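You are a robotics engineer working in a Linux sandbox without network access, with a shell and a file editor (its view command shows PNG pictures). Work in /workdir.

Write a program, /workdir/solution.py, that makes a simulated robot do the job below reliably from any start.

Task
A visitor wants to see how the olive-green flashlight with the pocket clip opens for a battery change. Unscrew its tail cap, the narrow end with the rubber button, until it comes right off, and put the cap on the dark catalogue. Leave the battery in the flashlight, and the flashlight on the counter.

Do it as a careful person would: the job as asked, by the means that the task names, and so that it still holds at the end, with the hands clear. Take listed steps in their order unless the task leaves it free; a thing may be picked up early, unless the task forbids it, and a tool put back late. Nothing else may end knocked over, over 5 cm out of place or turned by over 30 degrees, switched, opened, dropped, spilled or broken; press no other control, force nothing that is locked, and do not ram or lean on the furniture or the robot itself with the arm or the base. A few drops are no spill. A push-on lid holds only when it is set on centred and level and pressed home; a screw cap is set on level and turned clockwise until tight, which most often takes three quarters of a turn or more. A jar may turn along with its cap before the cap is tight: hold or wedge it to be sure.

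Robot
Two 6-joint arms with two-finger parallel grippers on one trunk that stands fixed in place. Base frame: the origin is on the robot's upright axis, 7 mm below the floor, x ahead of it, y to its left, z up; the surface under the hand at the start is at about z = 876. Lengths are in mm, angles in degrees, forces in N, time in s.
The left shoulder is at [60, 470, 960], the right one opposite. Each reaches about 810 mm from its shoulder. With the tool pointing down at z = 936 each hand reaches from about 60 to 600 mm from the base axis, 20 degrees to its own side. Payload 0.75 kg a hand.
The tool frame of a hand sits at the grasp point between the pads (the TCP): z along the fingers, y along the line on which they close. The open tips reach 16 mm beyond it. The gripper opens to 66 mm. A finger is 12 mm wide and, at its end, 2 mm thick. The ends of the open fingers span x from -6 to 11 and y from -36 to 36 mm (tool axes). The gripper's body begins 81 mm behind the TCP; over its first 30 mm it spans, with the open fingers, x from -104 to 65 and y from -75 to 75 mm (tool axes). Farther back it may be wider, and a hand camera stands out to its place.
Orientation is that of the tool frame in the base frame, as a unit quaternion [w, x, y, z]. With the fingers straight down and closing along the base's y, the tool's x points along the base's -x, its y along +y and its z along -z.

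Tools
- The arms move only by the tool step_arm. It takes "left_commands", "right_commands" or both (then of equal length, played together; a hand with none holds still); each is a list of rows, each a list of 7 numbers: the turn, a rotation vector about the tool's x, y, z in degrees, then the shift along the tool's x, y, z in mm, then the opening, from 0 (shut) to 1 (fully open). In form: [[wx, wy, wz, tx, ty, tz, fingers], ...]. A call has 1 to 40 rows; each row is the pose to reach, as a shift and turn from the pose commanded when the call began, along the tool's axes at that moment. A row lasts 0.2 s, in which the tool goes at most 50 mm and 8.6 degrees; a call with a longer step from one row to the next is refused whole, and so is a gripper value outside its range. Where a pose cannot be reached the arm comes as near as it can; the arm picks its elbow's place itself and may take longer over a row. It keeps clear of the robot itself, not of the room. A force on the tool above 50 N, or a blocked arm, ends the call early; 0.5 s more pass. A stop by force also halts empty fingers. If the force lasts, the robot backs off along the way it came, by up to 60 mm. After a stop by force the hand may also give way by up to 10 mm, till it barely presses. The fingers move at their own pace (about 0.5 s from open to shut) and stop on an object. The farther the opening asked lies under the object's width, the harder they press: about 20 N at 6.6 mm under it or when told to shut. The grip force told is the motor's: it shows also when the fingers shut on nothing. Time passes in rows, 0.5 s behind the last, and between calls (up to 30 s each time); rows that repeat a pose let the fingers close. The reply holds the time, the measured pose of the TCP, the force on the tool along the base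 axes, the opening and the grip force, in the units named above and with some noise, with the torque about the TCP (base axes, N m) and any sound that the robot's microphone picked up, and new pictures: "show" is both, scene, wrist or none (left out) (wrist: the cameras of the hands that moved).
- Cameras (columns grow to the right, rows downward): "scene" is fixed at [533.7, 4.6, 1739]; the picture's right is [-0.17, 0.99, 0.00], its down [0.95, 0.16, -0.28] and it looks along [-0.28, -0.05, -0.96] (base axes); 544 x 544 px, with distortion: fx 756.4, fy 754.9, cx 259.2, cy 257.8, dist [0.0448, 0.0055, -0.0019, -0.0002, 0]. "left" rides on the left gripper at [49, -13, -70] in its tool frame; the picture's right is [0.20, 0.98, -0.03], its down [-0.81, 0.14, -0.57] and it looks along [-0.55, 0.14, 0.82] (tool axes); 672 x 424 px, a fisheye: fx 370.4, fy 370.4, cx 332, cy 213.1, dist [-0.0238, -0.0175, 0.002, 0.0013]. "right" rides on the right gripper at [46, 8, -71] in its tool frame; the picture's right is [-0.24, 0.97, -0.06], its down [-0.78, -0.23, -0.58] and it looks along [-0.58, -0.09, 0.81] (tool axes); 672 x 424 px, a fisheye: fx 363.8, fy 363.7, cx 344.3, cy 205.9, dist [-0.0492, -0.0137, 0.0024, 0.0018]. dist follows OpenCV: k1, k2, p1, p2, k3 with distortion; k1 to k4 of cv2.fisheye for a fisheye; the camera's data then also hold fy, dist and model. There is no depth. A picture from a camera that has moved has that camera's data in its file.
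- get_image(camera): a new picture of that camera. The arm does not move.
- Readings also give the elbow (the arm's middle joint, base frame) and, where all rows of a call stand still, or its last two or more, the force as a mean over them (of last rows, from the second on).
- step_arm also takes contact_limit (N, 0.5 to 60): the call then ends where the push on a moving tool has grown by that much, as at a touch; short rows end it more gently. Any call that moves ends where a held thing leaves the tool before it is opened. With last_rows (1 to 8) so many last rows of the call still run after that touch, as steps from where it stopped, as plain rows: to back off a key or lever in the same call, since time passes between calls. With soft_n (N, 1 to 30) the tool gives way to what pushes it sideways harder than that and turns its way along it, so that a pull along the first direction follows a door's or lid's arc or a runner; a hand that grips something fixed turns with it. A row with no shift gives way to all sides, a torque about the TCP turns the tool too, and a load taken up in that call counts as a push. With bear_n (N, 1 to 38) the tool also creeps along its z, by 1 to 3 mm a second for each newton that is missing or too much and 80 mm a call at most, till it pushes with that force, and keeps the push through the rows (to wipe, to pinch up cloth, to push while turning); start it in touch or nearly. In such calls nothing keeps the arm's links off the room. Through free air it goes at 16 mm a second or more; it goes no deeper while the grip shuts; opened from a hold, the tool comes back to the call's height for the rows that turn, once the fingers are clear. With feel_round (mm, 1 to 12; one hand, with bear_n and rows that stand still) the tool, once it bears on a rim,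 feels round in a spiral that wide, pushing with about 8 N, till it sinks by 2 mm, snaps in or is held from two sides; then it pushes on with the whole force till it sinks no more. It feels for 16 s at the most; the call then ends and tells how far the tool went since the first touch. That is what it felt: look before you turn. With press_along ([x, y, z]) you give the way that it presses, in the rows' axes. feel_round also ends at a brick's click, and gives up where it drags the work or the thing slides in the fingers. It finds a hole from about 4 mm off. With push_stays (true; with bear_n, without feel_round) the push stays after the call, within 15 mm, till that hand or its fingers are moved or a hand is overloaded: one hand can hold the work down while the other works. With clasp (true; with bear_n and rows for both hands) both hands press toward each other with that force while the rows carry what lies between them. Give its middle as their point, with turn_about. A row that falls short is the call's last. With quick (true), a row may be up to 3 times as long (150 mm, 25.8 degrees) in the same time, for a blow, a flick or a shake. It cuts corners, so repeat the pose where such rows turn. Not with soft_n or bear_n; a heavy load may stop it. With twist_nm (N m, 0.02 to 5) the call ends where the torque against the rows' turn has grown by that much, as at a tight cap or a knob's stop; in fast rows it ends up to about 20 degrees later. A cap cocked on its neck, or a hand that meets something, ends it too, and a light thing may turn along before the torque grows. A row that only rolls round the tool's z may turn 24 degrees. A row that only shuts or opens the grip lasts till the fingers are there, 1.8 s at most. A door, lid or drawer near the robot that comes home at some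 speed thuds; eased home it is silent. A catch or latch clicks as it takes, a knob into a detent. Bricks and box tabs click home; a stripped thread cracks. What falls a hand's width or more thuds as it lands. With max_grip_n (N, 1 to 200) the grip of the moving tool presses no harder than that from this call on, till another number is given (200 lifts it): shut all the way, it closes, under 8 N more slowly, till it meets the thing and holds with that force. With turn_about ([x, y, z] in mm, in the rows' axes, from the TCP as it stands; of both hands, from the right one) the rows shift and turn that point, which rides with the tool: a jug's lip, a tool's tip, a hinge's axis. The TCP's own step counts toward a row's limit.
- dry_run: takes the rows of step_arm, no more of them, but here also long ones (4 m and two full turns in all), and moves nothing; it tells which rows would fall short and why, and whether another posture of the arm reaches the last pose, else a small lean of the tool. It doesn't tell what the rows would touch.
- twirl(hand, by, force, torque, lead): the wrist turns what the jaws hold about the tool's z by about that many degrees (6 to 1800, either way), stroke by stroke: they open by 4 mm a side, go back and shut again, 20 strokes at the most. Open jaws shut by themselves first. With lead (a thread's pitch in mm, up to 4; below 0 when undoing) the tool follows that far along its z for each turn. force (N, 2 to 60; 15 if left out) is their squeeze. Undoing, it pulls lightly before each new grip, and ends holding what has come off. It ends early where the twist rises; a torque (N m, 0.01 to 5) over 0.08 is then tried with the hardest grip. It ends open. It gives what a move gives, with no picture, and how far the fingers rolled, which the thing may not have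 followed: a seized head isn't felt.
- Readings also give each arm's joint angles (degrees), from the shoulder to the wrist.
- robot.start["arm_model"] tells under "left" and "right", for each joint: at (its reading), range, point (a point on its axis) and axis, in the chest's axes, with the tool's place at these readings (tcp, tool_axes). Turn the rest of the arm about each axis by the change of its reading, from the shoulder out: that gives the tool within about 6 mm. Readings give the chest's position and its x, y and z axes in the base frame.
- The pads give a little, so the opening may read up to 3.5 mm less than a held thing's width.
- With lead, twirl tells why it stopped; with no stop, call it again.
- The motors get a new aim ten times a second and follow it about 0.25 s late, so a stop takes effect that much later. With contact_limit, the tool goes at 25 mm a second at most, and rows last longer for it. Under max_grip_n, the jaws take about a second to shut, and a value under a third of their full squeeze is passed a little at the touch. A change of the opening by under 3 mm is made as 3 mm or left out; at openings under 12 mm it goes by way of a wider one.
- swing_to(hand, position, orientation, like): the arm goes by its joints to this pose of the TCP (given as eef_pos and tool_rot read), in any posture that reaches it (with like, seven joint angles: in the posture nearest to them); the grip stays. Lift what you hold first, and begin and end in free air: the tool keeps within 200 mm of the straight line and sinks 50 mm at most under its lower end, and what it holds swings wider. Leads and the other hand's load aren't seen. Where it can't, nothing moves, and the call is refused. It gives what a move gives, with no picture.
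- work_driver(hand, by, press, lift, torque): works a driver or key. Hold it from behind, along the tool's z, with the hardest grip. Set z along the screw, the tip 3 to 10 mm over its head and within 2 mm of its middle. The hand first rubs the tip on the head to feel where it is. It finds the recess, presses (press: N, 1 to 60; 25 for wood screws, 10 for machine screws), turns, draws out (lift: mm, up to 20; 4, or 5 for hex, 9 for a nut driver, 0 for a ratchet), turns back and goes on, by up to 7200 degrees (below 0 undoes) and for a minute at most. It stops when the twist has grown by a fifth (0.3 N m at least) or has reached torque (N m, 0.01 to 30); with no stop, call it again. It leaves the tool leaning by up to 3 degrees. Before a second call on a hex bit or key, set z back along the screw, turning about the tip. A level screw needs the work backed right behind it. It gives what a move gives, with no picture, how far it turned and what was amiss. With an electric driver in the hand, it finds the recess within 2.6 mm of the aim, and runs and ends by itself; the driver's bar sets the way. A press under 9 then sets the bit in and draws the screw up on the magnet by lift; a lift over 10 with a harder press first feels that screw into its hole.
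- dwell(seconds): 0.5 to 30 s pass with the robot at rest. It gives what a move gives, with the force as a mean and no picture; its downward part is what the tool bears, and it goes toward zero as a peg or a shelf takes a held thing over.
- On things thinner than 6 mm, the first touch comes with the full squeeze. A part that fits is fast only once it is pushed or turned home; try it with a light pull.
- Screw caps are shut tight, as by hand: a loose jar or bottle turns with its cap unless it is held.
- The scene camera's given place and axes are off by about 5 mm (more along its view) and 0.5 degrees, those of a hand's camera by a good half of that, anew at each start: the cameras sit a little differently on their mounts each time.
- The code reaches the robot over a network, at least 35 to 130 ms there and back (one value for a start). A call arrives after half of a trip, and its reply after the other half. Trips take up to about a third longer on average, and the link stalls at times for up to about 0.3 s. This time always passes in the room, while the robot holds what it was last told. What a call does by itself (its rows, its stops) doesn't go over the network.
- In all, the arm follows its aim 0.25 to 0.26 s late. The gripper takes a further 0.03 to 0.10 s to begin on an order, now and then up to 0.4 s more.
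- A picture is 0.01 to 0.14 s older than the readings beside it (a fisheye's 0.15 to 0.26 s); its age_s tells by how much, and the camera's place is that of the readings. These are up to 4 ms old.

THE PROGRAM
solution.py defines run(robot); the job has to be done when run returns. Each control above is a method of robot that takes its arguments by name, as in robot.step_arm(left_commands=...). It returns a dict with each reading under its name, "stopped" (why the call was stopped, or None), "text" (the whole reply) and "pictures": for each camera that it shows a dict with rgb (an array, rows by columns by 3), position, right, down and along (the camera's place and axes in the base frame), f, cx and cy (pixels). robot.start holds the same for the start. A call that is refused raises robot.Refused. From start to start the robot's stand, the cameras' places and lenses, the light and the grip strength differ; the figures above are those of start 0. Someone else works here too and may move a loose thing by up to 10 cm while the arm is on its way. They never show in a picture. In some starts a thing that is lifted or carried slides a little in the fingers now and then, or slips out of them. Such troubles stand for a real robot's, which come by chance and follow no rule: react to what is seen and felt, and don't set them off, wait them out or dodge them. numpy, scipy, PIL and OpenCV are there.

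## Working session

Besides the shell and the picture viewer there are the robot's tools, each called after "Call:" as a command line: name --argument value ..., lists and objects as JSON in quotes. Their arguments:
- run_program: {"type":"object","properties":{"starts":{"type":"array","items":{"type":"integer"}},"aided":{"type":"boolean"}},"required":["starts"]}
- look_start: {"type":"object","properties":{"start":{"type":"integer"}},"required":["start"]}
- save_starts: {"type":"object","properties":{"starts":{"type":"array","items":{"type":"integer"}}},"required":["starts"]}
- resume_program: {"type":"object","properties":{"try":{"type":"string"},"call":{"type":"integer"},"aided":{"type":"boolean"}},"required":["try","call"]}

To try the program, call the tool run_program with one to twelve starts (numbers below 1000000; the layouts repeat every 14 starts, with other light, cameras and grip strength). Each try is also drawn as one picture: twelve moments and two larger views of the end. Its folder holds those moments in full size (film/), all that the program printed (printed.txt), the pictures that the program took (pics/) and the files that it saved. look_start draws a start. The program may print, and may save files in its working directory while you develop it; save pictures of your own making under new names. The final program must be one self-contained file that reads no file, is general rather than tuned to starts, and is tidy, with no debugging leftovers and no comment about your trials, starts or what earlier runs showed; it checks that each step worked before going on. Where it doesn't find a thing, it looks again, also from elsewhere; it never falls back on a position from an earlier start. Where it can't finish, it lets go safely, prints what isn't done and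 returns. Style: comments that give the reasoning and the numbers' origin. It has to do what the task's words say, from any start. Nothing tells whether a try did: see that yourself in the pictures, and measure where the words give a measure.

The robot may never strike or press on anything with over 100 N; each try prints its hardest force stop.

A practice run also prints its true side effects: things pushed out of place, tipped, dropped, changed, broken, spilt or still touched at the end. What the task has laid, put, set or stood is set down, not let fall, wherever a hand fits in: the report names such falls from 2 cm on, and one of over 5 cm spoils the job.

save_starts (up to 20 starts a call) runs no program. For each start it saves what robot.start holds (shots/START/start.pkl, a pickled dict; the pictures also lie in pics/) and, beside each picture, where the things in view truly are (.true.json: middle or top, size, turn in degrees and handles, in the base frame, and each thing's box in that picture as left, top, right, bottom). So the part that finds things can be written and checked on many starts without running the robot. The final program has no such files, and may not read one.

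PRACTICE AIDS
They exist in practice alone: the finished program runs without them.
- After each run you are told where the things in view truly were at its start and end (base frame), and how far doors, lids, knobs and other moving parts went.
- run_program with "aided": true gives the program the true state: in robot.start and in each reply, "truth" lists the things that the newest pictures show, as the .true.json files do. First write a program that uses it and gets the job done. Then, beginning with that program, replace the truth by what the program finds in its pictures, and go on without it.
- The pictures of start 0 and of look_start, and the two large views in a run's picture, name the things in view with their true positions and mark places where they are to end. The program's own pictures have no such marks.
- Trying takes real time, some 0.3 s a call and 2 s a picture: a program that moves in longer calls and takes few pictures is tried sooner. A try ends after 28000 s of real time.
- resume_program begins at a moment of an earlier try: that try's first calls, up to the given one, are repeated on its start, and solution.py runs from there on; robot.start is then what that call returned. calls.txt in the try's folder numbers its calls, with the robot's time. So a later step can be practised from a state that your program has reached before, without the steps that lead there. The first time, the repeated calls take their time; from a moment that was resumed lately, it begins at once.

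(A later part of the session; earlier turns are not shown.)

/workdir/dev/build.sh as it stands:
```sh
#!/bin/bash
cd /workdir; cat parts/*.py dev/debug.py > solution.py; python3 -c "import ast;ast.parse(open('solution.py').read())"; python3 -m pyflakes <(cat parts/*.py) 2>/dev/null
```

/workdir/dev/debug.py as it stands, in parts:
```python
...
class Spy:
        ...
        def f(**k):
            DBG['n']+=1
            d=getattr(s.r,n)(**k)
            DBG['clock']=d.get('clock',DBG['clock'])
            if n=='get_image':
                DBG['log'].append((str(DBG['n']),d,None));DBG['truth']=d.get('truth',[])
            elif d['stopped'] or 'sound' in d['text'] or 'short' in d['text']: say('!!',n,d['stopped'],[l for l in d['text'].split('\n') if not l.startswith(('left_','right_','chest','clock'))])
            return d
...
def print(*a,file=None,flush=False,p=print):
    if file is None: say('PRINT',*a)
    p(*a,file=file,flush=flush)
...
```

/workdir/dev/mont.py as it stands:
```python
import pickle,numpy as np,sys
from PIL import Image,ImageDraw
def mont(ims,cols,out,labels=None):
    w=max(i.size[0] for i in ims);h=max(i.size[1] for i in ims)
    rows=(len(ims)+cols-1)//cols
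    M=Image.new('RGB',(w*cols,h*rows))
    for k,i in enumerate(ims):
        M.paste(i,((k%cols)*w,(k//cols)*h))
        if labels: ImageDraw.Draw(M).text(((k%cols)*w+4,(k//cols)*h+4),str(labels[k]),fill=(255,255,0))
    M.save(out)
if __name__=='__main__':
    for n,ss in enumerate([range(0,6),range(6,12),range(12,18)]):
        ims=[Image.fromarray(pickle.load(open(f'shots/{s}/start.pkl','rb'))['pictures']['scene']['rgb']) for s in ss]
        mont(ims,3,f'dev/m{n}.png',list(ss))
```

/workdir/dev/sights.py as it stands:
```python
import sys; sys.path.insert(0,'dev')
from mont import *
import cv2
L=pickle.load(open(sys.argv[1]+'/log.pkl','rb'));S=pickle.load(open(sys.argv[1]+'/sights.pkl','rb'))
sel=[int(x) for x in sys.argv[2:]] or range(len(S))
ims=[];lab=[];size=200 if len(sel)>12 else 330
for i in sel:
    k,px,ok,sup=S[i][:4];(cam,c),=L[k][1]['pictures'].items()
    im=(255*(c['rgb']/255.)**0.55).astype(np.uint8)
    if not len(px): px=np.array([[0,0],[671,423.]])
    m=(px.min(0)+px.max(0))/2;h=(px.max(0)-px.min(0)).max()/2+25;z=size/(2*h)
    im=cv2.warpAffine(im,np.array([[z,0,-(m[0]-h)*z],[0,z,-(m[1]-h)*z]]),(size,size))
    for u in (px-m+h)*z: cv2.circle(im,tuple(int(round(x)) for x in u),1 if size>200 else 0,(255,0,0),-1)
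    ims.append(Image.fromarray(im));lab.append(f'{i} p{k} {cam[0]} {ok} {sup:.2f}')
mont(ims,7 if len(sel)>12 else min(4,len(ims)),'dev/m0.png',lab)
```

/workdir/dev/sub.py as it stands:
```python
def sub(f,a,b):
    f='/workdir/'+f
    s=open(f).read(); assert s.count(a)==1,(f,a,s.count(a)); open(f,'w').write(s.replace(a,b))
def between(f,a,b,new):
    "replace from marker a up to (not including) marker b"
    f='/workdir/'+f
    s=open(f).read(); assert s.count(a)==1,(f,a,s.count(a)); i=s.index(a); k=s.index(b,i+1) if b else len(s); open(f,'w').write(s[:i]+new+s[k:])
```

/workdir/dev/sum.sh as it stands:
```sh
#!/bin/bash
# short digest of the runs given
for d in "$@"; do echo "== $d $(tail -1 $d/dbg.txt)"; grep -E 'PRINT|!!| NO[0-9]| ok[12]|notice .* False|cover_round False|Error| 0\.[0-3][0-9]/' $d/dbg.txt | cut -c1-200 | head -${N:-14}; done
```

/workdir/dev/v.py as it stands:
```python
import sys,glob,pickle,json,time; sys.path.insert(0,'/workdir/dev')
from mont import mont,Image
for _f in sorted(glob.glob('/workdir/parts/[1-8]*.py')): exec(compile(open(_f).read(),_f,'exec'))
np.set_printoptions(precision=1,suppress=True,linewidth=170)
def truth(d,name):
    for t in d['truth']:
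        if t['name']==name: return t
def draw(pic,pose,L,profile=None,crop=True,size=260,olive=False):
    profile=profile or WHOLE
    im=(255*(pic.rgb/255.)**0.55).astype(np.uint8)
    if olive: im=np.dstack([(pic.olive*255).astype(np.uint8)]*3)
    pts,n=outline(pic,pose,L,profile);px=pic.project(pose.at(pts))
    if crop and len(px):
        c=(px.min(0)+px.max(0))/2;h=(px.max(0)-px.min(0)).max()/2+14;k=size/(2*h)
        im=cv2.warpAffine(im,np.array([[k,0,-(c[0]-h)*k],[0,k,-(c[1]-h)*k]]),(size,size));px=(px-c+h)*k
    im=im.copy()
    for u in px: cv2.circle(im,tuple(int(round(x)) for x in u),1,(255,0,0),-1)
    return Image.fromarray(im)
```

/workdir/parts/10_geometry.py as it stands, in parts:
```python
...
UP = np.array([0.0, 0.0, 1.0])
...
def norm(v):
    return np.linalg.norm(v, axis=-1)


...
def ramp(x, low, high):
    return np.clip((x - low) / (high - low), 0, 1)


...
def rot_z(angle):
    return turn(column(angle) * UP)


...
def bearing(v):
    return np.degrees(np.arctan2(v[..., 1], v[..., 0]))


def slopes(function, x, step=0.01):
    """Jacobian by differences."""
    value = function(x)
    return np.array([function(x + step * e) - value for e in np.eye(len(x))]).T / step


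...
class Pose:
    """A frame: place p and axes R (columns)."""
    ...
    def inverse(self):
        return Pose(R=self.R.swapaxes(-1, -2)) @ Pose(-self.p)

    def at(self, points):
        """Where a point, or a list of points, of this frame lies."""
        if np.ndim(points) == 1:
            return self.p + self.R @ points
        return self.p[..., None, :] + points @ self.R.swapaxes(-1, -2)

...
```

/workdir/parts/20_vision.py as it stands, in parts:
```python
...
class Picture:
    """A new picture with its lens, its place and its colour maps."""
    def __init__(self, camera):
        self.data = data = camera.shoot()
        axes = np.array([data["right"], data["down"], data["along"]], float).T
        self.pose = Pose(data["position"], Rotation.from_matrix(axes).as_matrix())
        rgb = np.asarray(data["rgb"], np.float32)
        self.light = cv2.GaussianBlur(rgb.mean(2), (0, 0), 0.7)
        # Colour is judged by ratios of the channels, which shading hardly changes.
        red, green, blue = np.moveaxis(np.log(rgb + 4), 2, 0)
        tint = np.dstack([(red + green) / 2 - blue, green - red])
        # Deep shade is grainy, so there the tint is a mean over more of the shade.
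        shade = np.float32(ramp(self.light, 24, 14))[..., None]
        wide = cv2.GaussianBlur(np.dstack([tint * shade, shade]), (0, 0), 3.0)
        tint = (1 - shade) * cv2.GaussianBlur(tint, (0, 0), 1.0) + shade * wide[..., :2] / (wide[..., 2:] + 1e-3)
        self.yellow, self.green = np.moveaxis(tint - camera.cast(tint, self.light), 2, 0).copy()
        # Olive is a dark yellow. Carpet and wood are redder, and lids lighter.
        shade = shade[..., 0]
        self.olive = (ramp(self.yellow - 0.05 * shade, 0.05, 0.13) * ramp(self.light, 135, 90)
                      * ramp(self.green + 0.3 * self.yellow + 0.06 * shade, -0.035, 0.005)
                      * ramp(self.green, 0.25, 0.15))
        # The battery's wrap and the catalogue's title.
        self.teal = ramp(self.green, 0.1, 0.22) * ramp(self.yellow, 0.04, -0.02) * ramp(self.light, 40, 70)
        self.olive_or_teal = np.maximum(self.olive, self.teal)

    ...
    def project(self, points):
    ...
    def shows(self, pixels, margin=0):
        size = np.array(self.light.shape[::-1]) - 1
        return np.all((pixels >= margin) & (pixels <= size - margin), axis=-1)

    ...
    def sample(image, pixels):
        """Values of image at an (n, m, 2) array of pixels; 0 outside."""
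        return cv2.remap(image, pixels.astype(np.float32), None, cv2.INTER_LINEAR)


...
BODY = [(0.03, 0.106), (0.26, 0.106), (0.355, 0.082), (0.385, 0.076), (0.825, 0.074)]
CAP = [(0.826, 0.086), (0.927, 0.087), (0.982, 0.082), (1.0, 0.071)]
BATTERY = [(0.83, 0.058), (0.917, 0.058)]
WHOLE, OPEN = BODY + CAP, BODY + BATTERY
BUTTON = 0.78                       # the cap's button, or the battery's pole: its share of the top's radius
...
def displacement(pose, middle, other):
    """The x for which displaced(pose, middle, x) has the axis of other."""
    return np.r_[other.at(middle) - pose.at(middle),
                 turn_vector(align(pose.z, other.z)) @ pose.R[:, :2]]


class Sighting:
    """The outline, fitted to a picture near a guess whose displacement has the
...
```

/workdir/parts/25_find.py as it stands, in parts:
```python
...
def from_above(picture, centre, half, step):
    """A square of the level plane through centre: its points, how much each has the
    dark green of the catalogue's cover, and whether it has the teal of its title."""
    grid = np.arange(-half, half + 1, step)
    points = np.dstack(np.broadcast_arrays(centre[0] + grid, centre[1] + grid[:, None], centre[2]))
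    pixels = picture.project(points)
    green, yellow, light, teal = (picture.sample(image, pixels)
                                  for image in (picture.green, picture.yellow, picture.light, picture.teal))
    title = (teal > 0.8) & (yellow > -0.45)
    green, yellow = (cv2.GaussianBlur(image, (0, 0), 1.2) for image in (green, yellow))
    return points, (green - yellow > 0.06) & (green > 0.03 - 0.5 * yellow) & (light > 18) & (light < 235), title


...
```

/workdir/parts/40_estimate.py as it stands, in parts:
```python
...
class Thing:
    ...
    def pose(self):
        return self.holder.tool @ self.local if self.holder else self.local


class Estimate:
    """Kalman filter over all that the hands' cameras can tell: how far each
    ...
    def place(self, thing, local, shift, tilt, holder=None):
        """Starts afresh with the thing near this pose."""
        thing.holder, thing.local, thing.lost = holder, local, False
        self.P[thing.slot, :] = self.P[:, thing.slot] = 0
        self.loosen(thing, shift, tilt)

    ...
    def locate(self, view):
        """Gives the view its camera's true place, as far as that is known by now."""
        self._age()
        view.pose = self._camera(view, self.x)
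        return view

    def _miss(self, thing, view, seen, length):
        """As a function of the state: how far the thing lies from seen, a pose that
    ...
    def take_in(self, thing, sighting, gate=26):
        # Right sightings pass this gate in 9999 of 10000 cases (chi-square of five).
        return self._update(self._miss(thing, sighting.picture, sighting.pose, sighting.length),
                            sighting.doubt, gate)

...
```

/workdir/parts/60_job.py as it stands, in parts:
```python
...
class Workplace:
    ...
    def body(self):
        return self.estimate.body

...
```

```bash
cd /workdir && cat > dev/verify.py <<'E'
import sys,pickle,numpy as np
for r in sys.argv[1:]:
    T={}
    for tag,d,_ in pickle.load(open(r+'/log.pkl','rb')):
        for t in d.get('truth',[]):
            if t['name']=='tail cap' and 'slim clip flashlight' in T and abs(t['size'][0]/T['slim clip flashlight']['size'][0]-0.83)>0.04: continue
            T[t['name']]=t
    if not T: print(r,'no truth');continue
    b,c,k,a=(T.get(n) for n in('slim clip flashlight','tail cap','bound catalogue','battery'))
    d=np.subtract(c['centre'],k['centre']);y=np.radians(k['yaw']);u=np.abs([d[0]*np.cos(y)+d[1]*np.sin(y),-d[0]*np.sin(y)+d[1]*np.cos(y)])
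    print(r,'cap inside by',round((np.array(k['size'][:2])/2-u).min()),'foot-top',c['foot_top_z'][0]-k['foot_top_z'][1],'tilt',c['tilt'],'| body tilt',b['tilt'],'battery',a and np.subtract(a['centre'],b['centre']))
E
python3 dev/verify.py runs/024_*; dev/sum.sh runs/024_*; cat parts/*.py > dev/good1.py; python3 dev/sights.py runs/024_start3
```

```text
runs/024_start1 cap inside by -275 foot-top 154.0 tilt 21 | body tilt 0 battery [ 0. -1. 36.]
runs/024_start10 cap inside by -269 foot-top 150.0 tilt 21 | body tilt 0 battery [ 0.  0. 35.]
runs/024_start2 cap inside by 76 foot-top 0.0 tilt 0 | body tilt 0 battery [ 0. -1. 40.]
runs/024_start3 cap inside by 31 foot-top 0.0 tilt 0 | body tilt 0 battery [-1.  0. 40.]
runs/024_start5 cap inside by -284 foot-top 140.0 tilt 21 | body tilt 0 battery [ 0.  1. 41.]
== runs/024_start1 [177 340s] real 481 cpu 28
[177 340s] PRINT Done.
== runs/024_start10 [153 313s] real 456 cpu 31
[54 100s]   see#10 l fla NO0 0.38/0.38 inn [1 1 1 0 1] L 129.0 tilt 20 err [4 3 0] 20
[153 313s] PRINT Done.
== runs/024_start2 [165 321s] real 482 cpu 26
[165 321s] PRINT Done.
== runs/024_start3 [187 352s] real 501 cpu 29
[36 59s]   see#5 l fla ok1 0.77/0.61 inn [1 1 -1 2 8] L 146.7 tilt 3 err [-5 3 -11] 0
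[116 230s]   see#20 l fla NO0 0.00/0.37 inn [0 0 0 0 0] L 148.2 tilt 37 err [-3 1 -2] 38
[159 310s]   see#28 l fla ok1 0.42/0.60 inn [-1 0 -14 0 1] L 148.5 tilt 1 err [-5 0 -19] 1
[184 342s]   see#30 l fla ok2 0.81/0.82 inn [-1 0 15 -1 1] L 148.5 tilt 1 err [-4 -1 -12] 0
[187 352s] PRINT Done.
== runs/024_start5 [171 344s] real 562 cpu 31
[116 256s]   see#19 r cap ok1 0.80/0.70 inn [3 0 -2 9 5] L 149.7 tilt 30 err [-1 -5 -5] 31
[171 344s] PRINT Done.
```

View /workdir/dev/m0.png

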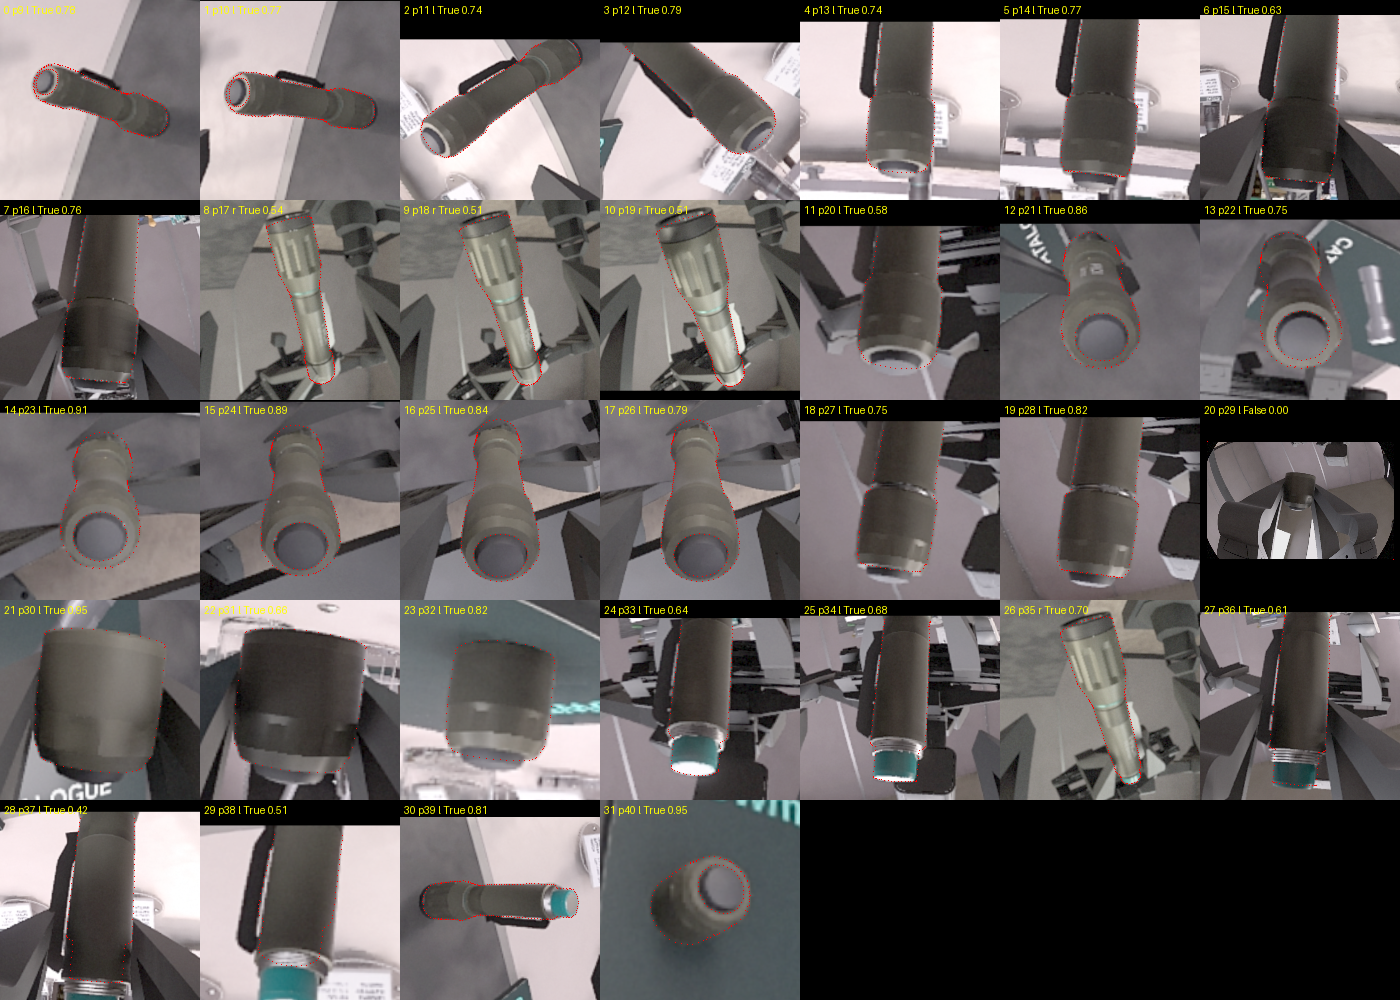

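```bash
cd /workdir && cat > dev/verify.py <<'E'
import sys,pickle,numpy as np
for r in sys.argv[1:]:
    T={};L=pickle.load(open(r+'/log.pkl','rb'))
    others=[t['centre'] for l in L for t in l[1].get('truth',[]) if 'flashlight' in t['name'] and 'finch' not in t['name'] and 'clip' not in t['name']]
    for tag,d,_ in L:
        for t in d.get('truth',[]):
            if t['name'] in('tail cap','battery') and others and np.linalg.norm(np.subtract(others,t['centre']),axis=1).min()<110: continue
            T[t['name']]=t
    if not T: print(r,'no truth');continue
    b,c,k,a=(T.get(n) for n in('slim clip flashlight','tail cap','bound catalogue','battery'))
    d=np.subtract(c['centre'],k['centre']);y=np.radians(k['yaw']);u=np.abs([d[0]*np.cos(y)+d[1]*np.sin(y),-d[0]*np.sin(y)+d[1]*np.cos(y)])
    print(r,'cap inside by',round((np.array(k['size'][:2])/2-u).min()),'foot-top',c['foot_top_z'][0]-k['foot_top_z'][1],'tilt',c['tilt'],'| body tilt',b['tilt'],'battery',a and np.subtract(a['centre'],b['centre']))
E
python3 dev/verify.py runs/024_*
cat > dev/replay.py <<'E'
exec(open('/workdir/dev/v.py').read())
class Canned(Camera):
    def __init__(s,data,casts=None): s.data=data;s.casts=[] if casts is None else [np.median(casts,0)]*5
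    def shoot(s): return s.data
def sights(run):
    L=pickle.load(open(run+'/log.pkl','rb'));S=pickle.load(open(run+'/sights.pkl','rb'))
    for i,s in enumerate(S):
        (cam,c),=L[s[0]][1]['pictures'].items();m=s[4]
        def pic(c=c,m=m):
            p=Picture(Canned(c,m['casts']));p.pose=Pose(*m['cam']);p.rgb=c['rgb'];return p
        yield i,pic,m,s
E
python3 - <<'E'
exec(open('/workdir/dev/replay.py').read())
for run in sorted(glob.glob('runs/024_*')):
    for i,pic,m,s in sights(run):
        if m['profile']=='OPEN' and s[3]>0:
            p=pic();pose=Pose(*m['guess' if (i in(28,) and run.endswith('3')) else 'fit']);L=m['length']
            e=pose.inverse().at(p.pose.p);a=bearing(e)
            px=p.project(pose.at(np.array([rot_z(a+np.arange(-50,51,10))@[0.058*L,0,h*L] for h in(0.885,0.9)])))
            if p.shows(px).all(): print(run[-6:],i,[round(float(np.median(p.sample(x,px))),2) for x in(p.yellow,p.green,p.light,p.teal)],end='; ')
    print()
E
```

```text
runs/024_start1 cap inside by 54 foot-top 0.0 tilt 0 | body tilt 0 battery [ 0. -1. 36.]
runs/024_start10 cap inside by 65 foot-top 0.0 tilt 0 | body tilt 0 battery [ 0.  0. 35.]
runs/024_start2 cap inside by 76 foot-top 0.0 tilt 0 | body tilt 0 battery [ 0. -1. 40.]
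runs/024_start3 cap inside by 31 foot-top 0.0 tilt 0 | body tilt 0 battery [-1.  0. 40.]
runs/024_start5 cap inside by 43 foot-top 0.0 tilt 0 | body tilt 0 battery [ 0.  1. 41.]
start1 18 [-0.33, 0.7, 84.41, 1.0]; start1 22 [-0.51, 1.0, 42.81, 0.09]; start1 23 [-0.62, 1.15, 40.32, 0.01]; start1 24 [-0.21, 0.43, 112.53, 1.0]; start1 25 [-0.47, 0.9, 29.96, 0.0]; start1 26 [-0.7, 1.26, 25.03, 0.0]; start1 27 [-0.57, 1.02, 69.2, 0.96]; start1 28 [-0.49, 0.91, 64.74, 0.82]; 
tart10 18 [-0.34, 0.79, 95.24, 1.0]; tart10 22 [-0.37, 0.84, 47.99, 0.27]; tart10 23 [-0.41, 0.87, 43.56, 0.12]; tart10 24 [-0.16, 0.3, 129.74, 1.0]; tart10 25 [-0.41, 0.79, 21.78, 0.0]; tart10 26 [-0.52, 0.98, 28.87, 0.0]; tart10 27 [-0.72, 1.41, 54.55, 0.49]; tart10 28 [-0.48, 0.96, 75.46, 1.0]; 
start2 18 [-0.37, 0.75, 83.85, 1.0]; start2 22 [-0.08, 0.25, 55.79, 0.48]; start2 23 [-0.07, 0.24, 43.27, 0.01]; start2 24 [-0.3, 0.51, 141.21, 1.0]; start2 25 [-0.12, 0.36, 26.67, 0.0]; start2 26 [-0.2, 0.43, 69.33, 0.98]; start2 27 [-0.31, 0.63, 78.76, 1.0]; start2 28 [-0.7, 1.4, 57.37, 0.58]; 
start3 24 [-0.26, 0.58, 39.03, 0.01]; start3 25 [-0.34, 0.8, 31.02, 0.0]; start3 26 [-0.22, 0.48, 123.3, 1.0]; start3 27 [-0.43, 0.86, 17.29, 0.0]; start3 28 [-0.58, 1.18, 27.76, 0.0]; start3 29 [0.17, -0.05, 17.91, 0.0]; start3 30 [-0.78, 1.55, 52.72, 0.42]; 
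start5 18 [-0.38, 0.64, 70.3, 0.96]; start5 22 [-0.12, 0.26, 47.75, 0.24]; start5 23 [-0.18, 0.36, 39.93, 0.0]; start5 24 [-0.23, 0.46, 99.57, 1.0]; start5 25 [-0.39, 0.69, 21.47, 0.0]; start5 26 [-0.89, 1.55, 44.23, 0.09]; start5 27 [-0.46, 0.76, 65.42, 0.85]; start5 28 [-0.62, 1.07, 62.36, 0.75]; 
```

```bash
cd /workdir && python3 - <<'E'
exec(open('/workdir/dev/sub.py').read())
sub('parts/20_vision.py','''        # The battery's wrap and the catalogue's title.
        self.teal = ramp(self.green, 0.1, 0.22) * ramp(self.yellow, 0.04, -0.02) * ramp(self.light, 40, 70)
''','''        # The battery's wrap and the catalogue's title; glints make them paler.
        self.teal = ramp(self.green + 0.15 * ramp(self.light, 50, 80), 0.2, 0.36) * ramp(self.yellow, 0.04, -0.02)
''')
sub('parts/25_find.py','title = (teal > 0.8) & (yellow > -0.45)','title = (teal > 0.8) & (yellow > -0.45) & (light > 70)')
sub('parts/20_vision.py','BATTERY = [(0.83, 0.058), (0.917, 0.058)]\nWHOLE, OPEN = BODY + CAP, BODY + BATTERY','NECK, BATTERY = [(0.826, 0.068), (0.86, 0.068)], [(0.861, 0.058), (0.917, 0.058)]\nWHOLE, OPEN = BODY + CAP, BODY + NECK + BATTERY')
E
cat > dev/t_replay.py <<'E'
exec(open('/workdir/dev/replay.py').read())
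Q={}
for run in sys.argv[1:]:
    for i,pic,m,s in sights(run):
        p=pic();g=Pose(*m['guess']);prof=globals()[m['profile']]
        F=[Sighting(p,g,m['doubt']+sl**2*np.eye(5),m['length'],prof) for sl in(0,4,12)]
        sc=[f.quality-t if f.sound else -1 for f,t in zip(F,(0,.08,.2))];k=int(np.argmax(sc));d=displacement(g,F[k].middle,F[k].pose)
        Q.setdefault((m['profile'],'own' if m['own'] else 'other' if m['held'] else 'free'),[]).append((F[0].support,F[0].cover))
        if k or sc[0]<0 or (i>2 and np.abs(d).max()>5): print(run[5:],i,m['profile'],'lvl',k if max(sc)>0 else 'NONE',[f'{f.support:.2f}/{f.cover:.2f}' for f in F],d.round(),np.sqrt(np.diag(F[k].doubt)).round(1))
for k,v in sorted(Q.items()): print(k,len(v),'support',(np.percentile(v,[0,20,50],axis=0).T*100).round())
E
export OMP_NUM_THREADS=1 OPENBLAS_NUM_THREADS=1; python3 dev/t_replay.py runs/024_start{1,10} > /tmp/a.txt & python3 dev/t_replay.py runs/024_start{2,3,5} >/tmp/b.txt; wait; cat /tmp/a.txt /tmp/b.txt; dev/build.sh
```

```text
024_start1 8 WHOLE lvl 0 ['0.63/0.76', '0.60/0.77', '0.59/0.77'] [ 6.  4. -2.  0. -1.] [1.2 2.9 0.7 0.7 1.3]
024_start10 10 WHOLE lvl NONE ['0.38/0.38', '0.39/0.37', '0.35/0.46'] [ 1.  1.  1. -0.  1.] [0.7 1.9 1.1 0.7 0.8]
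('CAP', 'free') 4 support [[72. 83. 91.]
 [58. 63. 67.]]
('CAP', 'own') 4 support [[58. 62. 66.]
 [52. 56. 61.]]
('OPEN', 'free') 4 support [[65. 69. 73.]
 [62. 69. 78.]]
('OPEN', 'other') 8 support [[59. 62. 67.]
 [58. 70. 76.]]
('OPEN', 'own') 4 support [[64. 67. 69.]
 [70. 73. 75.]]
('WHOLE', 'free') 12 support [[68. 75. 78.]
 [65. 73. 77.]]
('WHOLE', 'other') 20 support [[38. 54. 80.]
 [38. 66. 77.]]
('WHOLE', 'own') 4 support [[55. 67. 77.]
 [70. 73. 76.]]
024_start2 8 WHOLE lvl 0 ['0.68/0.72', '0.68/0.72', '0.69/0.72'] [18. -3. 10. -0.  1.] [0.7 3.1 0.7 1.  0.7]
024_start3 3 WHOLE lvl 0 ['0.79/0.64', '0.78/0.65', '0.77/0.65'] [ 0.  5. -8.  0.  0.] [3.3 2.4 1.8 2.3 3.1]
024_start3 5 WHOLE lvl 1 ['0.63/0.60', '0.77/0.61', '0.81/0.61'] [ 1.  1. -1.  2.  8.] [2.8 1.  1.3 0.8 1.8]
024_start3 8 WHOLE lvl 0 ['0.54/0.49', '0.56/0.51', '0.47/0.55'] [  1. -15.   6.  -2.  -2.] [1.  2.8 0.8 0.6 1.1]
024_start3 12 WHOLE lvl 0 ['0.86/0.86', '0.86/0.86', '0.86/0.86'] [-8. -4. -4. -2.  0.] [1.2 1.1 2.8 0.6 0.6]
024_start3 20 OPEN lvl NONE ['0.00/0.37', '0.00/0.37', '0.00/0.37'] [0. 0. 0. 0. 0.] [1000. 1000. 1000. 1000. 1000.]
024_start3 25 OPEN lvl 1 ['0.68/0.68', '0.76/0.68', '0.73/0.69'] [-1.  1. -0. -0. -3.] [0.6 2.2 0.9 0.6 2.5]
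024_start3 29 OPEN lvl 1 ['0.38/0.60', '0.66/0.62', '0.68/0.62'] [ 3. -1. 11.  1.  3.] [4.3 1.9 1.9 0.7 5.1]
024_start3 30 OPEN lvl 1 ['0.53/0.90', '0.84/0.86', '0.83/0.86'] [ 0. -1. 13. -1.  2.] [3.5 1.8 3.5 0.6 1.5]
024_start5 8 WHOLE lvl 0 ['0.66/0.65', '0.58/0.64', '0.67/0.65'] [ 3.  8. 16.  3. -3.] [1.  2.9 0.7 1.  0.6]
024_start5 19 CAP lvl 1 ['0.72/0.56', '0.80/0.70', '0.78/0.72'] [ 3. -0. -2.  9.  5.] [0.8 0.7 1.2 1.6 1.4]
('CAP', 'free') 6 support [[57. 79. 86.]
 [46. 70. 75.]]
('CAP', 'own') 6 support [[66. 72. 80.]
 [56. 57. 63.]]
('OPEN', 'free') 6 support [[38. 53. 76.]
 [60. 86. 87.]]
('OPEN', 'other') 12 support [[ 0. 63. 70.]
 [37. 56. 66.]]
('OPEN', 'own') 6 support [[50. 50. 58.]
 [52. 58. 64.]]
('WHOLE', 'free') 18 support [[63. 74. 78.]
 [59. 70. 79.]]
('WHOLE', 'other') 32 support [[51. 66. 75.]
 [40. 63. 72.]]
('WHOLE', 'own') 6 support [[47. 52. 69.]
 [43. 57. 67.]]
```

```bash
cd /workdir && python3 - <<'E'
exec(open('/workdir/dev/sub.py').read())
between('parts/40_estimate.py','    def look(self, thing, view):',None,'''    def _play_of(self, thing):
        """Covariance of a slide by 1 mm and 1 degree, along the pads or the counter."""
        normal = np.array([0, 1, 0]) if thing.holder else UP
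        pivot = np.r_[0, 0, 0, normal @ thing.local.R[:, :2]]
        play = np.zeros_like(self.P)
        play[np.ix_(thing.slot, thing.slot)] = np.diag(np.r_[1 - normal, 0, 0] + 0.01) + np.outer(pivot, pivot)
        return play

    def look(self, thing, view):
        """Finds the thing near where it is thought to be, and learns from that.
        That it has slid is believed only if the outline then fits clearly better."""
        effect = slopes(self._miss(thing, self.locate(view), thing.pose, self.length), self.x)
        before, play, fits = self.P, self._play_of(thing), []
        for slide, toll in ((0, 0), (4, 0.08), (12, 0.2)):
            doubt = effect @ (before + slide ** 2 * play) @ effect.T + np.eye(5)
            sighting = Sighting(view, thing.pose, doubt, self.length, thing.profile)
            if sighting.sound:
                fits.append((sighting.quality - toll, slide, sighting))
        if fits:
            _, allowed, sighting = max(fits)
            for slide in (0, 1.5, 4, 12):
                self.P = before + slide ** 2 * play
                if slide <= max(allowed, 4) and self.take_in(thing, sighting, gate=15 if slide < 4 else 26):
                    return True
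        self.P = before
        return False


''')
E
dev/build.sh; python3 - <<'E'
exec(open('/workdir/dev/v.py').read())
class A: travel=0
e=Estimate([A(),A()]);e.place(e.body,Pose(),1,1);print(e._play_of(e.body)[25:30,25:30]);e.body.holder=1;print(e._play_of(e.body)[25:30,25:30])
E
```

```text
[[1. 0. 0. 0. 0.]
 [0. 1. 0. 0. 0.]
 [0. 0. 0. 0. 0.]
 [0. 0. 0. 0. 0.]
 [0. 0. 0. 0. 0.]]
[[1. 0. 0. 0. 0.]
 [0. 0. 0. 0. 0.]
 [0. 0. 1. 0. 0.]
 [0. 0. 0. 0. 0.]
 [0. 0. 0. 0. 1.]]
```

Call:
run_program --starts '[1000,1001,1002,1003,1004,1005,1006,1007,1008,1009,1011,1012]' --aided true

```text
start 1000: the program ran to its end; ended at 297 s after 154 calls; force stops 0; side effects: none; picture: runs/025_start1000/film.png
truly, at the start (base frame, mm): slim clip flashlight middle [530.0, 505.0, 1056.0], turned -16.0 degrees; order card middle [356.0, -550.0, 996.0], turned -86.0 degrees; rubber stamp middle [493.0, -614.0, 1037.0], turned -90.0 degrees; bound catalogue middle [495.0, 321.0, 1000.0], turned -90.0 degrees; finch flashlight tail switch middle [530.0, 505.0, 1146.0], slid to -0.0 (shut 0.0, open 3.0); tail cap middle [530.0, 505.0, 1131.0], turned -16.0 degrees; pen middle [334.0, -762.0, 1001.0], turned -65.0 degrees; finch flashlight pocket clip middle [527.0, 491.0, 1087.0], turned to -0.0 degrees (shut 0.0, open 6.0); ink pad middle [444.0, -752.0, 1003.0], turned -90.0 degrees; ink pad lid middle [519.0, -752.0, 1006.0], turned to 180.0 degrees (shut 0.0, open 180.0); battery middle [647.0, -598.0, 1036.0], turned 180.0 degrees; battery middle [647.0, -651.0, 1036.0], turned 180.0 degrees; lumen meter zero key middle [711.0, -499.0, 1063.0], slid to -0.0 (shut 0.0, open 2.0); lumen meter power key middle [711.0, -368.0, 1063.0], slid to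 -0.0 (shut 0.0, open 2.0); battery middle [647.0, -704.0, 1036.0], turned 180.0 degrees; mug middle [372.0, 682.0, 1046.0], turned -127.0 degrees
truly, at the end (base frame, mm): slim clip flashlight middle [529.0, 509.0, 1056.0], turned -17.0 degrees; battery middle [528.0, 508.0, 1097.0], turned -9.0 degrees; finch flashlight pocket clip middle [524.0, 495.0, 1087.0], turned to -0.0 degrees (shut 0.0, open 6.0); finch flashlight tail switch middle [505.0, 331.0, 1032.0], slid to -0.0 (shut 0.0, open 3.0); tail cap middle [505.0, 331.0, 1017.0], turned 40.0 degrees; lid middle [531.0, 712.0, 1218.0], turned -116.0 degrees; bound catalogue middle [495.0, 321.0, 1000.0], turned -90.0 degrees; order card middle [356.0, -550.0, 996.0], turned -86.0 degrees
truly, parts that move: finch flashlight tail switch slides from 0 (shut) to 3 (open) mm: -0 at the start, -0 to -0 on the way, -0 at the end; finch flashlight pocket clip turns from 0 (shut) to 6 (open) degrees: -0 at the start, -0 to -0 on the way, -0 at the end; ink pad lid turns from 0 (shut) to 180 (open) degrees: 180 at the start, 180 to 180 on the way, 180 at the end; lumen meter zero key slides from 0 (shut) to 2 (open) mm: -0 at the start, -0 to -0 on the way, -0 at the end; lumen meter power key slides from 0 (shut) to 2 (open) mm: -0 at the start, -0 to -0 on the way, -0 at the end; wren flashlight tail switch slides from 0 (shut) to 3 (open) mm: -0 at the start, -0 to -0 on the way, -0 at the end
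Done.

start 1001: the program ran to its end; ended at 316 s after 158 calls; force stops 0; side effects: none; picture: runs/025_start1001/film.png
truly, at the start (base frame, mm): slim clip flashlight middle [520.0, 30.0, 914.0], turned 13.0 degrees; finch flashlight tail switch middle [520.0, 30.0, 993.0], slid to -0.0 (shut 0.0, open 2.0); tail cap middle [520.0, 30.0, 980.0], turned 13.0 degrees; finch flashlight pocket clip middle [523.0, 18.0, 941.0], turned to -0.0 degrees (shut 0.0, open 6.0); bound catalogue middle [483.0, -140.0, 865.0], turned -88.0 degrees; lid middle [662.0, 49.0, 1056.0], turned 71.0 degrees; water bottle middle [662.0, 49.0, 960.0], turned 71.0 degrees
truly, at the end (base frame, mm): slim clip flashlight middle [520.0, 23.0, 914.0], turned 23.0 degrees
truly, parts that move: finch flashlight tail switch slides from 0 (shut) to 2 (open) mm: -0 at the start, -0 to -0 on the way, -0 at the end; finch flashlight pocket clip turns from 0 (shut) to 6 (open) degrees: -0 at the start, -0 to -0 on the way, -0 at the end; wren flashlight tail switch slides from 0 (shut) to 2 (open) mm: -0 at the start, -0 to -0 on the way, -0 at the end; tester contact arm turns from 0 (shut) to 100 (open) degrees: -0 at the start, -0 to -0 on the way, -0 at the end; kite flashlight pocket clip turns from 0 (shut) to 6 (open) degrees: -0 at the start, -0 to -0 on the way, -0 at the end
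Done.

start 1002: the program ran to its end; ended at 291 s after 150 calls; force stops 0; side effects: none; picture: runs/025_start1002/film.png
truly, at the start (base frame, mm): slim clip flashlight middle [155.0, -844.0, 1045.0], turned -101.0 degrees; finch flashlight tail switch middle [155.0, -844.0, 1133.0], slid to -0.0 (shut 0.0, open 3.0); tail cap middle [155.0, -844.0, 1118.0], turned -101.0 degrees; finch flashlight pocket clip middle [141.0, -842.0, 1075.0], turned to -0.0 degrees (shut 0.0, open 6.0); bound catalogue middle [-43.0, -813.0, 989.0], turned -176.0 degrees; tumbler middle [234.0, -666.0, 1032.0], turned 144.0 degrees; spec card middle [159.0, -1094.0, 1023.0], turned -173.0 degrees; spec card middle [-25.0, -1125.0, 1023.0], turned -172.0 degrees
truly, at the end (base frame, mm): slim clip flashlight middle [159.0, -844.0, 1045.0], turned -100.0 degrees; tumbler middle [234.0, -666.0, 1032.0], turned 144.0 degrees; battery middle [158.0, -843.0, 1085.0], turned -98.0 degrees; finch flashlight pocket clip middle [145.0, -841.0, 1075.0], turned to -0.0 degrees (shut 0.0, open 6.0)
truly, parts that move: finch flashlight tail switch slides from 0 (shut) to 3 (open) mm: -0 at the start, -0 to -0 on the way, -0 at the end; finch flashlight pocket clip turns from 0 (shut) to 6 (open) degrees: -0 at the start, -0 to -0 on the way, -0 at the end; wren flashlight tail switch slides from 0 (shut) to 3 (open) mm: -0 at the start, -0 to -0 on the way, -0 at the end; stoat flashlight tail switch slides from 0 (shut) to 3 (open) mm: -0 at the start, -0 to -0 on the way, -0 at the end; flashlights drawer slides from 0 (shut) to 399 (open) mm: 0 at the start, 0 to 0 on the way, 0 at the end
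Done.

start 1003: the program ran to its end; ended at 294 s after 156 calls; force stops 0; side effects: none; picture: runs/025_start1003/film.png
truly, at the start (base frame, mm): slim clip flashlight middle [542.0, -502.0, 1056.0], turned -11.0 degrees; finch flashlight tail switch middle [542.0, -502.0, 1145.0], slid to -0.0 (shut 0.0, open 3.0); tail cap middle [542.0, -502.0, 1130.0], turned -11.0 degrees; finch flashlight pocket clip middle [539.0, -516.0, 1086.0], turned to -0.0 degrees (shut 0.0, open 6.0); tumbler middle [621.0, -396.0, 1043.0], turned -133.0 degrees; bound catalogue middle [480.0, -672.0, 1000.0], turned -96.0 degrees; lid middle [717.0, -507.0, 1217.0], turned 118.0 degrees
truly, at the end (base frame, mm): slim clip flashlight middle [539.0, -506.0, 1056.0], turned -12.0 degrees; battery middle [538.0, -507.0, 1096.0], turned -4.0 degrees; finch flashlight pocket clip middle [536.0, -520.0, 1086.0], turned to -0.0 degrees (shut 0.0, open 6.0); finch flashlight tail switch middle [514.0, -633.0, 1033.0], slid to -0.0 (shut 0.0, open 3.0); lid middle [717.0, -507.0, 1217.0], turned 118.0 degrees; tail cap middle [514.0, -633.0, 1018.0], turned 77.0 degrees; bound catalogue middle [480.0, -672.0, 1000.0], turned -96.0 degrees
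truly, parts that move: finch flashlight tail switch slides from 0 (shut) to 3 (open) mm: -0 at the start, -0 to -0 on the way, -0 at the end; finch flashlight pocket clip turns from 0 (shut) to 6 (open) degrees: -0 at the start, -0 to -0 on the way, -0 at the end; wren flashlight tail switch slides from 0 (shut) to 3 (open) mm: -0 at the start, -0 to -0 on the way, -0 at the end
Done.

start 1004: the program ran to its end; ended at 341 s after 163 calls; force stops 0; side effects: none; picture: runs/025_start1004/film.png
truly, at the start (base frame, mm): slim clip flashlight middle [498.0, 46.0, 925.0], turned -8.0 degrees; finch flashlight tail switch middle [498.0, 46.0, 1003.0], slid to -0.0 (shut 0.0, open 2.0); tail cap middle [498.0, 46.0, 990.0], turned -8.0 degrees; finch flashlight pocket clip middle [497.0, 34.0, 951.0], turned to -0.0 degrees (shut 0.0, open 6.0); bound catalogue middle [469.0, -130.0, 876.0], turned -86.0 degrees; lid middle [654.0, 127.0, 1065.0], turned 115.0 degrees; water bottle middle [654.0, 127.0, 970.0], turned 115.0 degrees; lid middle [655.0, -311.0, 1065.0], turned 60.0 degrees
truly, at the end (base frame, mm): slim clip flashlight middle [504.0, 51.0, 925.0], turned 3.0 degrees
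truly, parts that move: finch flashlight tail switch slides from 0 (shut) to 2 (open) mm: -0 at the start, -0 to -0 on the way, -0 at the end; finch flashlight pocket clip turns from 0 (shut) to 6 (open) degrees: -0 at the start, -0 to -0 on the way, -0 at the end; wren flashlight tail switch slides from 0 (shut) to 2 (open) mm: -0 at the start, -0 to -0 on the way, -0 at the end; raven flashlight pocket clip turns from 0 (shut) to 6 (open) degrees: -0 at the start, -0 to -0 on the way, -0 at the end; vole flashlight tail switch slides from 0 (shut) to 2 (open) mm: -0 at the start, -0 to -0 on the way, -0 at the end; stoat flashlight tail switch slides from 0 (shut) to 2 (open) mm: -0 at the start, -0 to -0 on the way, -0 at the end
Done.

start 1005: the program ran to its end; ended at 339 s after 168 calls; force stops 0; side effects: none; picture: runs/025_start1005/film.png
truly, at the start (base frame, mm): slim clip flashlight middle [565.0, 4.0, 954.0], turned -11.0 degrees; finch flashlight tail switch middle [565.0, 4.0, 1034.0], slid to -0.0 (shut 0.0, open 2.0); tail cap middle [565.0, 4.0, 1021.0], turned -11.0 degrees; finch flashlight pocket clip middle [562.0, -9.0, 981.0], turned to -0.0 degrees (shut 0.0, open 6.0); bound catalogue middle [524.0, -159.0, 903.0], turned -89.0 degrees; lid middle [571.0, -384.0, 1099.0], turned -82.0 degrees; water bottle middle [571.0, -384.0, 1000.0], turned -82.0 degrees
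truly, at the end (base frame, mm): slim clip flashlight middle [554.0, 15.0, 954.0], turned 10.0 degrees; lid middle [571.0, -384.0, 1099.0], turned -82.0 degrees
truly, parts that move: finch flashlight tail switch slides from 0 (shut) to 2 (open) mm: -0 at the start, -0 to -0 on the way, -0 at the end; finch flashlight pocket clip turns from 0 (shut) to 6 (open) degrees: -0 at the start, -0 to -0 on the way, -0 at the end; wren flashlight tail switch slides from 0 (shut) to 2 (open) mm: -0 at the start, -0 to -0 on the way, -0 at the end; kite flashlight pocket clip turns from 0 (shut) to 6 (open) degrees: -0 at the start, -0 to -0 on the way, -0 at the end
Mishap: the catalogue is not where it was.
Done.

start 1006: the program ran to its end; ended at 311 s after 158 calls; force stops 0; side effects: none; picture: runs/025_start1006/film.png
truly, at the start (base frame, mm): slim clip flashlight middle [547.0, -66.0, 953.0], turned -23.0 degrees; finch flashlight tail switch middle [547.0, -66.0, 1034.0], slid to -0.0 (shut 0.0, open 2.0); tail cap middle [547.0, -66.0, 1021.0], turned -23.0 degrees; bound catalogue middle [481.0, -227.0, 902.0], turned -96.0 degrees; lid middle [685.0, -68.0, 1099.0], turned 80.0 degrees; water bottle middle [508.0, -493.0, 1000.0], turned -63.0 degrees; water bottle middle [685.0, -68.0, 1000.0], turned 80.0 degrees
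truly, at the end (base frame, mm): slim clip flashlight middle [545.0, -61.0, 953.0], turned -12.0 degrees; lid middle [508.0, -493.0, 1099.0], turned -63.0 degrees
truly, parts that move: finch flashlight tail switch slides from 0 (shut) to 2 (open) mm: -0 at the start, -0 to -0 on the way, -0 at the end; finch flashlight pocket clip turns from 0 (shut) to 6 (open) degrees: -0 at the start, -0 to -0 on the way, -0 at the end; wren flashlight tail switch slides from 0 (shut) to 2 (open) mm: -0 at the start, -0 to -0 on the way, -0 at the end; tester contact arm turns from 0 (shut) to 100 (open) degrees: -0 at the start, -0 to -0 on the way, -0 at the end; vole flashlight tail switch slides from 0 (shut) to 2 (open) mm: -0 at the start, -0 to -0 on the way, -0 at the end
Done.

start 1007: the program ran to its end; ended at 290 s after 147 calls; force stops 0; side effects: none; picture: runs/025_start1007/film.png
truly, at the start (base frame, mm): slim clip flashlight middle [544.0, -71.0, 933.0], turned -4.0 degrees; finch flashlight tail switch middle [544.0, -71.0, 1012.0], slid to -0.0 (shut 0.0, open 2.0); tail cap middle [544.0, -71.0, 999.0], turned -4.0 degrees; bound catalogue middle [495.0, -227.0, 884.0], turned -95.0 degrees; finch flashlight pocket clip middle [543.0, -84.0, 960.0], turned to -0.0 degrees (shut 0.0, open 6.0); lid middle [696.0, 61.0, 1075.0], turned 15.0 degrees
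truly, at the end (base frame, mm): slim clip flashlight middle [549.0, -76.0, 933.0], turned -14.0 degrees
truly, parts that move: finch flashlight tail switch slides from 0 (shut) to 2 (open) mm: -0 at the start, -0 to -0 on the way, -0 at the end; finch flashlight pocket clip turns from 0 (shut) to 6 (open) degrees: -0 at the start, -0 to -0 on the way, -0 at the end; wren flashlight tail switch slides from 0 (shut) to 2 (open) mm: -0 at the start, -0 to -0 on the way, -0 at the end
Done.

start 1008: the program ran to its end; ended at 322 s after 170 calls; force stops 0; side effects: none; picture: runs/025_start1008/film.png
truly, at the start (base frame, mm): slim clip flashlight middle [490.0, -44.0, 929.0], turned -14.0 degrees; finch flashlight tail switch middle [490.0, -44.0, 1008.0], slid to -0.0 (shut 0.0, open 2.0); tail cap middle [490.0, -44.0, 995.0], turned -14.0 degrees; finch flashlight pocket clip middle [487.0, -56.0, 956.0], turned to -0.0 degrees (shut 0.0, open 6.0); bound catalogue middle [437.0, -221.0, 880.0], turned -93.0 degrees; lid middle [502.0, -461.0, 1071.0], turned -103.0 degrees
truly, at the end (base frame, mm): slim clip flashlight middle [492.0, -45.0, 929.0], turned -7.0 degrees; lid middle [502.0, -461.0, 1071.0], turned -103.0 degrees; lid middle [638.0, -369.0, 1071.0], turned -58.0 degrees
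truly, parts that move: finch flashlight tail switch slides from 0 (shut) to 2 (open) mm: -0 at the start, -0 to -0 on the way, -0 at the end; finch flashlight pocket clip turns from 0 (shut) to 6 (open) degrees: -0 at the start, -0 to -0 on the way, -0 at the end; flashlights drawer slides from 0 (shut) to 353 (open) mm: 43.9 at the start, 43.9 to 43.9 on the way, 43.9 at the end; wren flashlight tail switch slides from 0 (shut) to 2 (open) mm: -0 at the start, -0 to -0 on the way, -0 at the end; kite flashlight pocket clip turns from 0 (shut) to 6 (open) degrees: -0 at the start, -0 to -0 on the way, -0 at the end; tester contact arm turns from 0 (shut) to 100 (open) degrees: -0 at the start, -0 to -0 on the way, -0 at the end; trail flashlight tail switch slides from 0 (shut) to 2 (open) mm: -0 at the start, -0 to -0 on the way, -0 at the end
Mishap: the catalogue is not where it was.
Done.

start 1009: the program ran to its end; ended at 320 s after 154 calls; force stops 0; side effects: none; picture: runs/025_start1009/film.png
truly, at the start (base frame, mm): slim clip flashlight middle [578.0, 30.0, 921.0], turned 9.0 degrees; finch flashlight tail switch middle [578.0, 30.0, 1000.0], slid to -0.0 (shut 0.0, open 2.0); tail cap middle [578.0, 30.0, 987.0], turned 9.0 degrees; bound catalogue middle [536.0, -143.0, 871.0], turned -87.0 degrees; finch flashlight pocket clip middle [580.0, 17.0, 948.0], turned to -0.0 degrees (shut 0.0, open 6.0); lid middle [586.0, -335.0, 1063.0], turned -152.0 degrees; water bottle middle [586.0, -335.0, 967.0], turned -152.0 degrees
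truly, at the end (base frame, mm): slim clip flashlight middle [586.0, 27.0, 921.0], turned 11.0 degrees; lid middle [586.0, -335.0, 1063.0], turned -152.0 degrees
truly, parts that move: finch flashlight tail switch slides from 0 (shut) to 2 (open) mm: -0 at the start, -0 to -0 on the way, -0 at the end; finch flashlight pocket clip turns from 0 (shut) to 6 (open) degrees: -0 at the start, -0 to -0 on the way, -0 at the end; wren flashlight tail switch slides from 0 (shut) to 2 (open) mm: -0 at the start, -0 to -0 on the way, -0 at the end; kite flashlight pocket clip turns from 0 (shut) to 6 (open) degrees: -0 at the start, -0 to -0 on the way, -0 at the end; tester contact arm turns from 0 (shut) to 100 (open) degrees: -0 at the start, -0 to -0 on the way, -0 at the end
Done.

start 1011: the program ran to its end; ended at 351 s after 180 calls; force stops 0; side effects: none; picture: runs/025_start1011/film.png
truly, at the start (base frame, mm): slim clip flashlight middle [598.0, 116.0, 1050.0], turned -8.0 degrees; finch flashlight tail switch middle [598.0, 116.0, 1139.0], slid to -0.0 (shut 0.0, open 3.0); tail cap middle [598.0, 116.0, 1124.0], turned -8.0 degrees; lid middle [620.0, 293.0, 1212.0], turned 159.0 degrees; finch flashlight pocket clip middle [596.0, 102.0, 1080.0], turned to -0.0 degrees (shut 0.0, open 6.0); water bottle middle [620.0, 293.0, 1102.0], turned 159.0 degrees; battery tester middle [663.0, -611.0, 1038.0], turned -50.0 degrees; tester contact arm middle [704.0, -577.0, 1131.0], turned to -0.0 degrees (shut 0.0, open 100.0); bound catalogue middle [530.0, -80.0, 993.0], turned -97.0 degrees
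truly, at the end (base frame, mm): slim clip flashlight middle [602.0, 125.0, 1050.0], turned -16.0 degrees; lid middle [620.0, 293.0, 1212.0], turned 159.0 degrees; water bottle middle [620.0, 293.0, 1102.0], turned 159.0 degrees
truly, parts that move: finch flashlight tail switch slides from 0 (shut) to 3 (open) mm: -0 at the start, -0 to -0 on the way, -0 at the end; finch flashlight pocket clip turns from 0 (shut) to 6 (open) degrees: -0 at the start, -0 to -0 on the way, -0 at the end; tester contact arm turns from 0 (shut) to 100 (open) degrees: -0 at the start, -0 to -0 on the way, -0 at the end; wren flashlight tail switch slides from 0 (shut) to 3 (open) mm: -0 at the start, -0 to -0 on the way, -0 at the end; vole flashlight tail switch slides from 0 (shut) to 3 (open) mm: -0 at the start, -0 to -0 on the way, -0 at the end
Done.

start 1012: the program ran to its end; ended at 309 s after 150 calls; force stops 0; side effects: none; picture: runs/025_start1012/film.png
truly, at the start (base frame, mm): slim clip flashlight middle [421.0, 761.0, 1055.0], turned 60.0 degrees
truly, at the end (base frame, mm): slim clip flashlight middle [418.0, 764.0, 1055.0], turned 70.0 degrees; lid middle [271.0, 856.0, 1218.0], turned -69.0 degrees; battery middle [418.0, 765.0, 1096.0], turned 75.0 degrees; finch flashlight pocket clip middle [432.0, 759.0, 1086.0], turned to -0.0 degrees (shut 0.0, open 6.0); finch flashlight tail switch middle [533.0, 653.0, 1031.0], slid to -0.0 (shut 0.0, open 3.0); tail cap middle [533.0, 653.0, 1016.0], turned 128.0 degrees; bound catalogue middle [537.0, 605.0, 998.0], turned -43.0 degrees; water bottle middle [271.0, 856.0, 1108.0], turned -69.0 degrees
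truly, parts that move: finch flashlight tail switch slides from 0 (shut) to 3 (open) mm: -0 at the start, -0 to -0 on the way, -0 at the end; finch flashlight pocket clip turns from 0 (shut) to 6 (open) degrees: -0 at the start, -0 to -0 on the way, -0 at the end; wren flashlight tail switch slides from 0 (shut) to 3 (open) mm: -0 at the start, -0 to -0 on the way, -0 at the end; flashlights drawer slides from 0 (shut) to 407 (open) mm: 0 at the start, 0 to 0 on the way, 0 at the end
Done.
```

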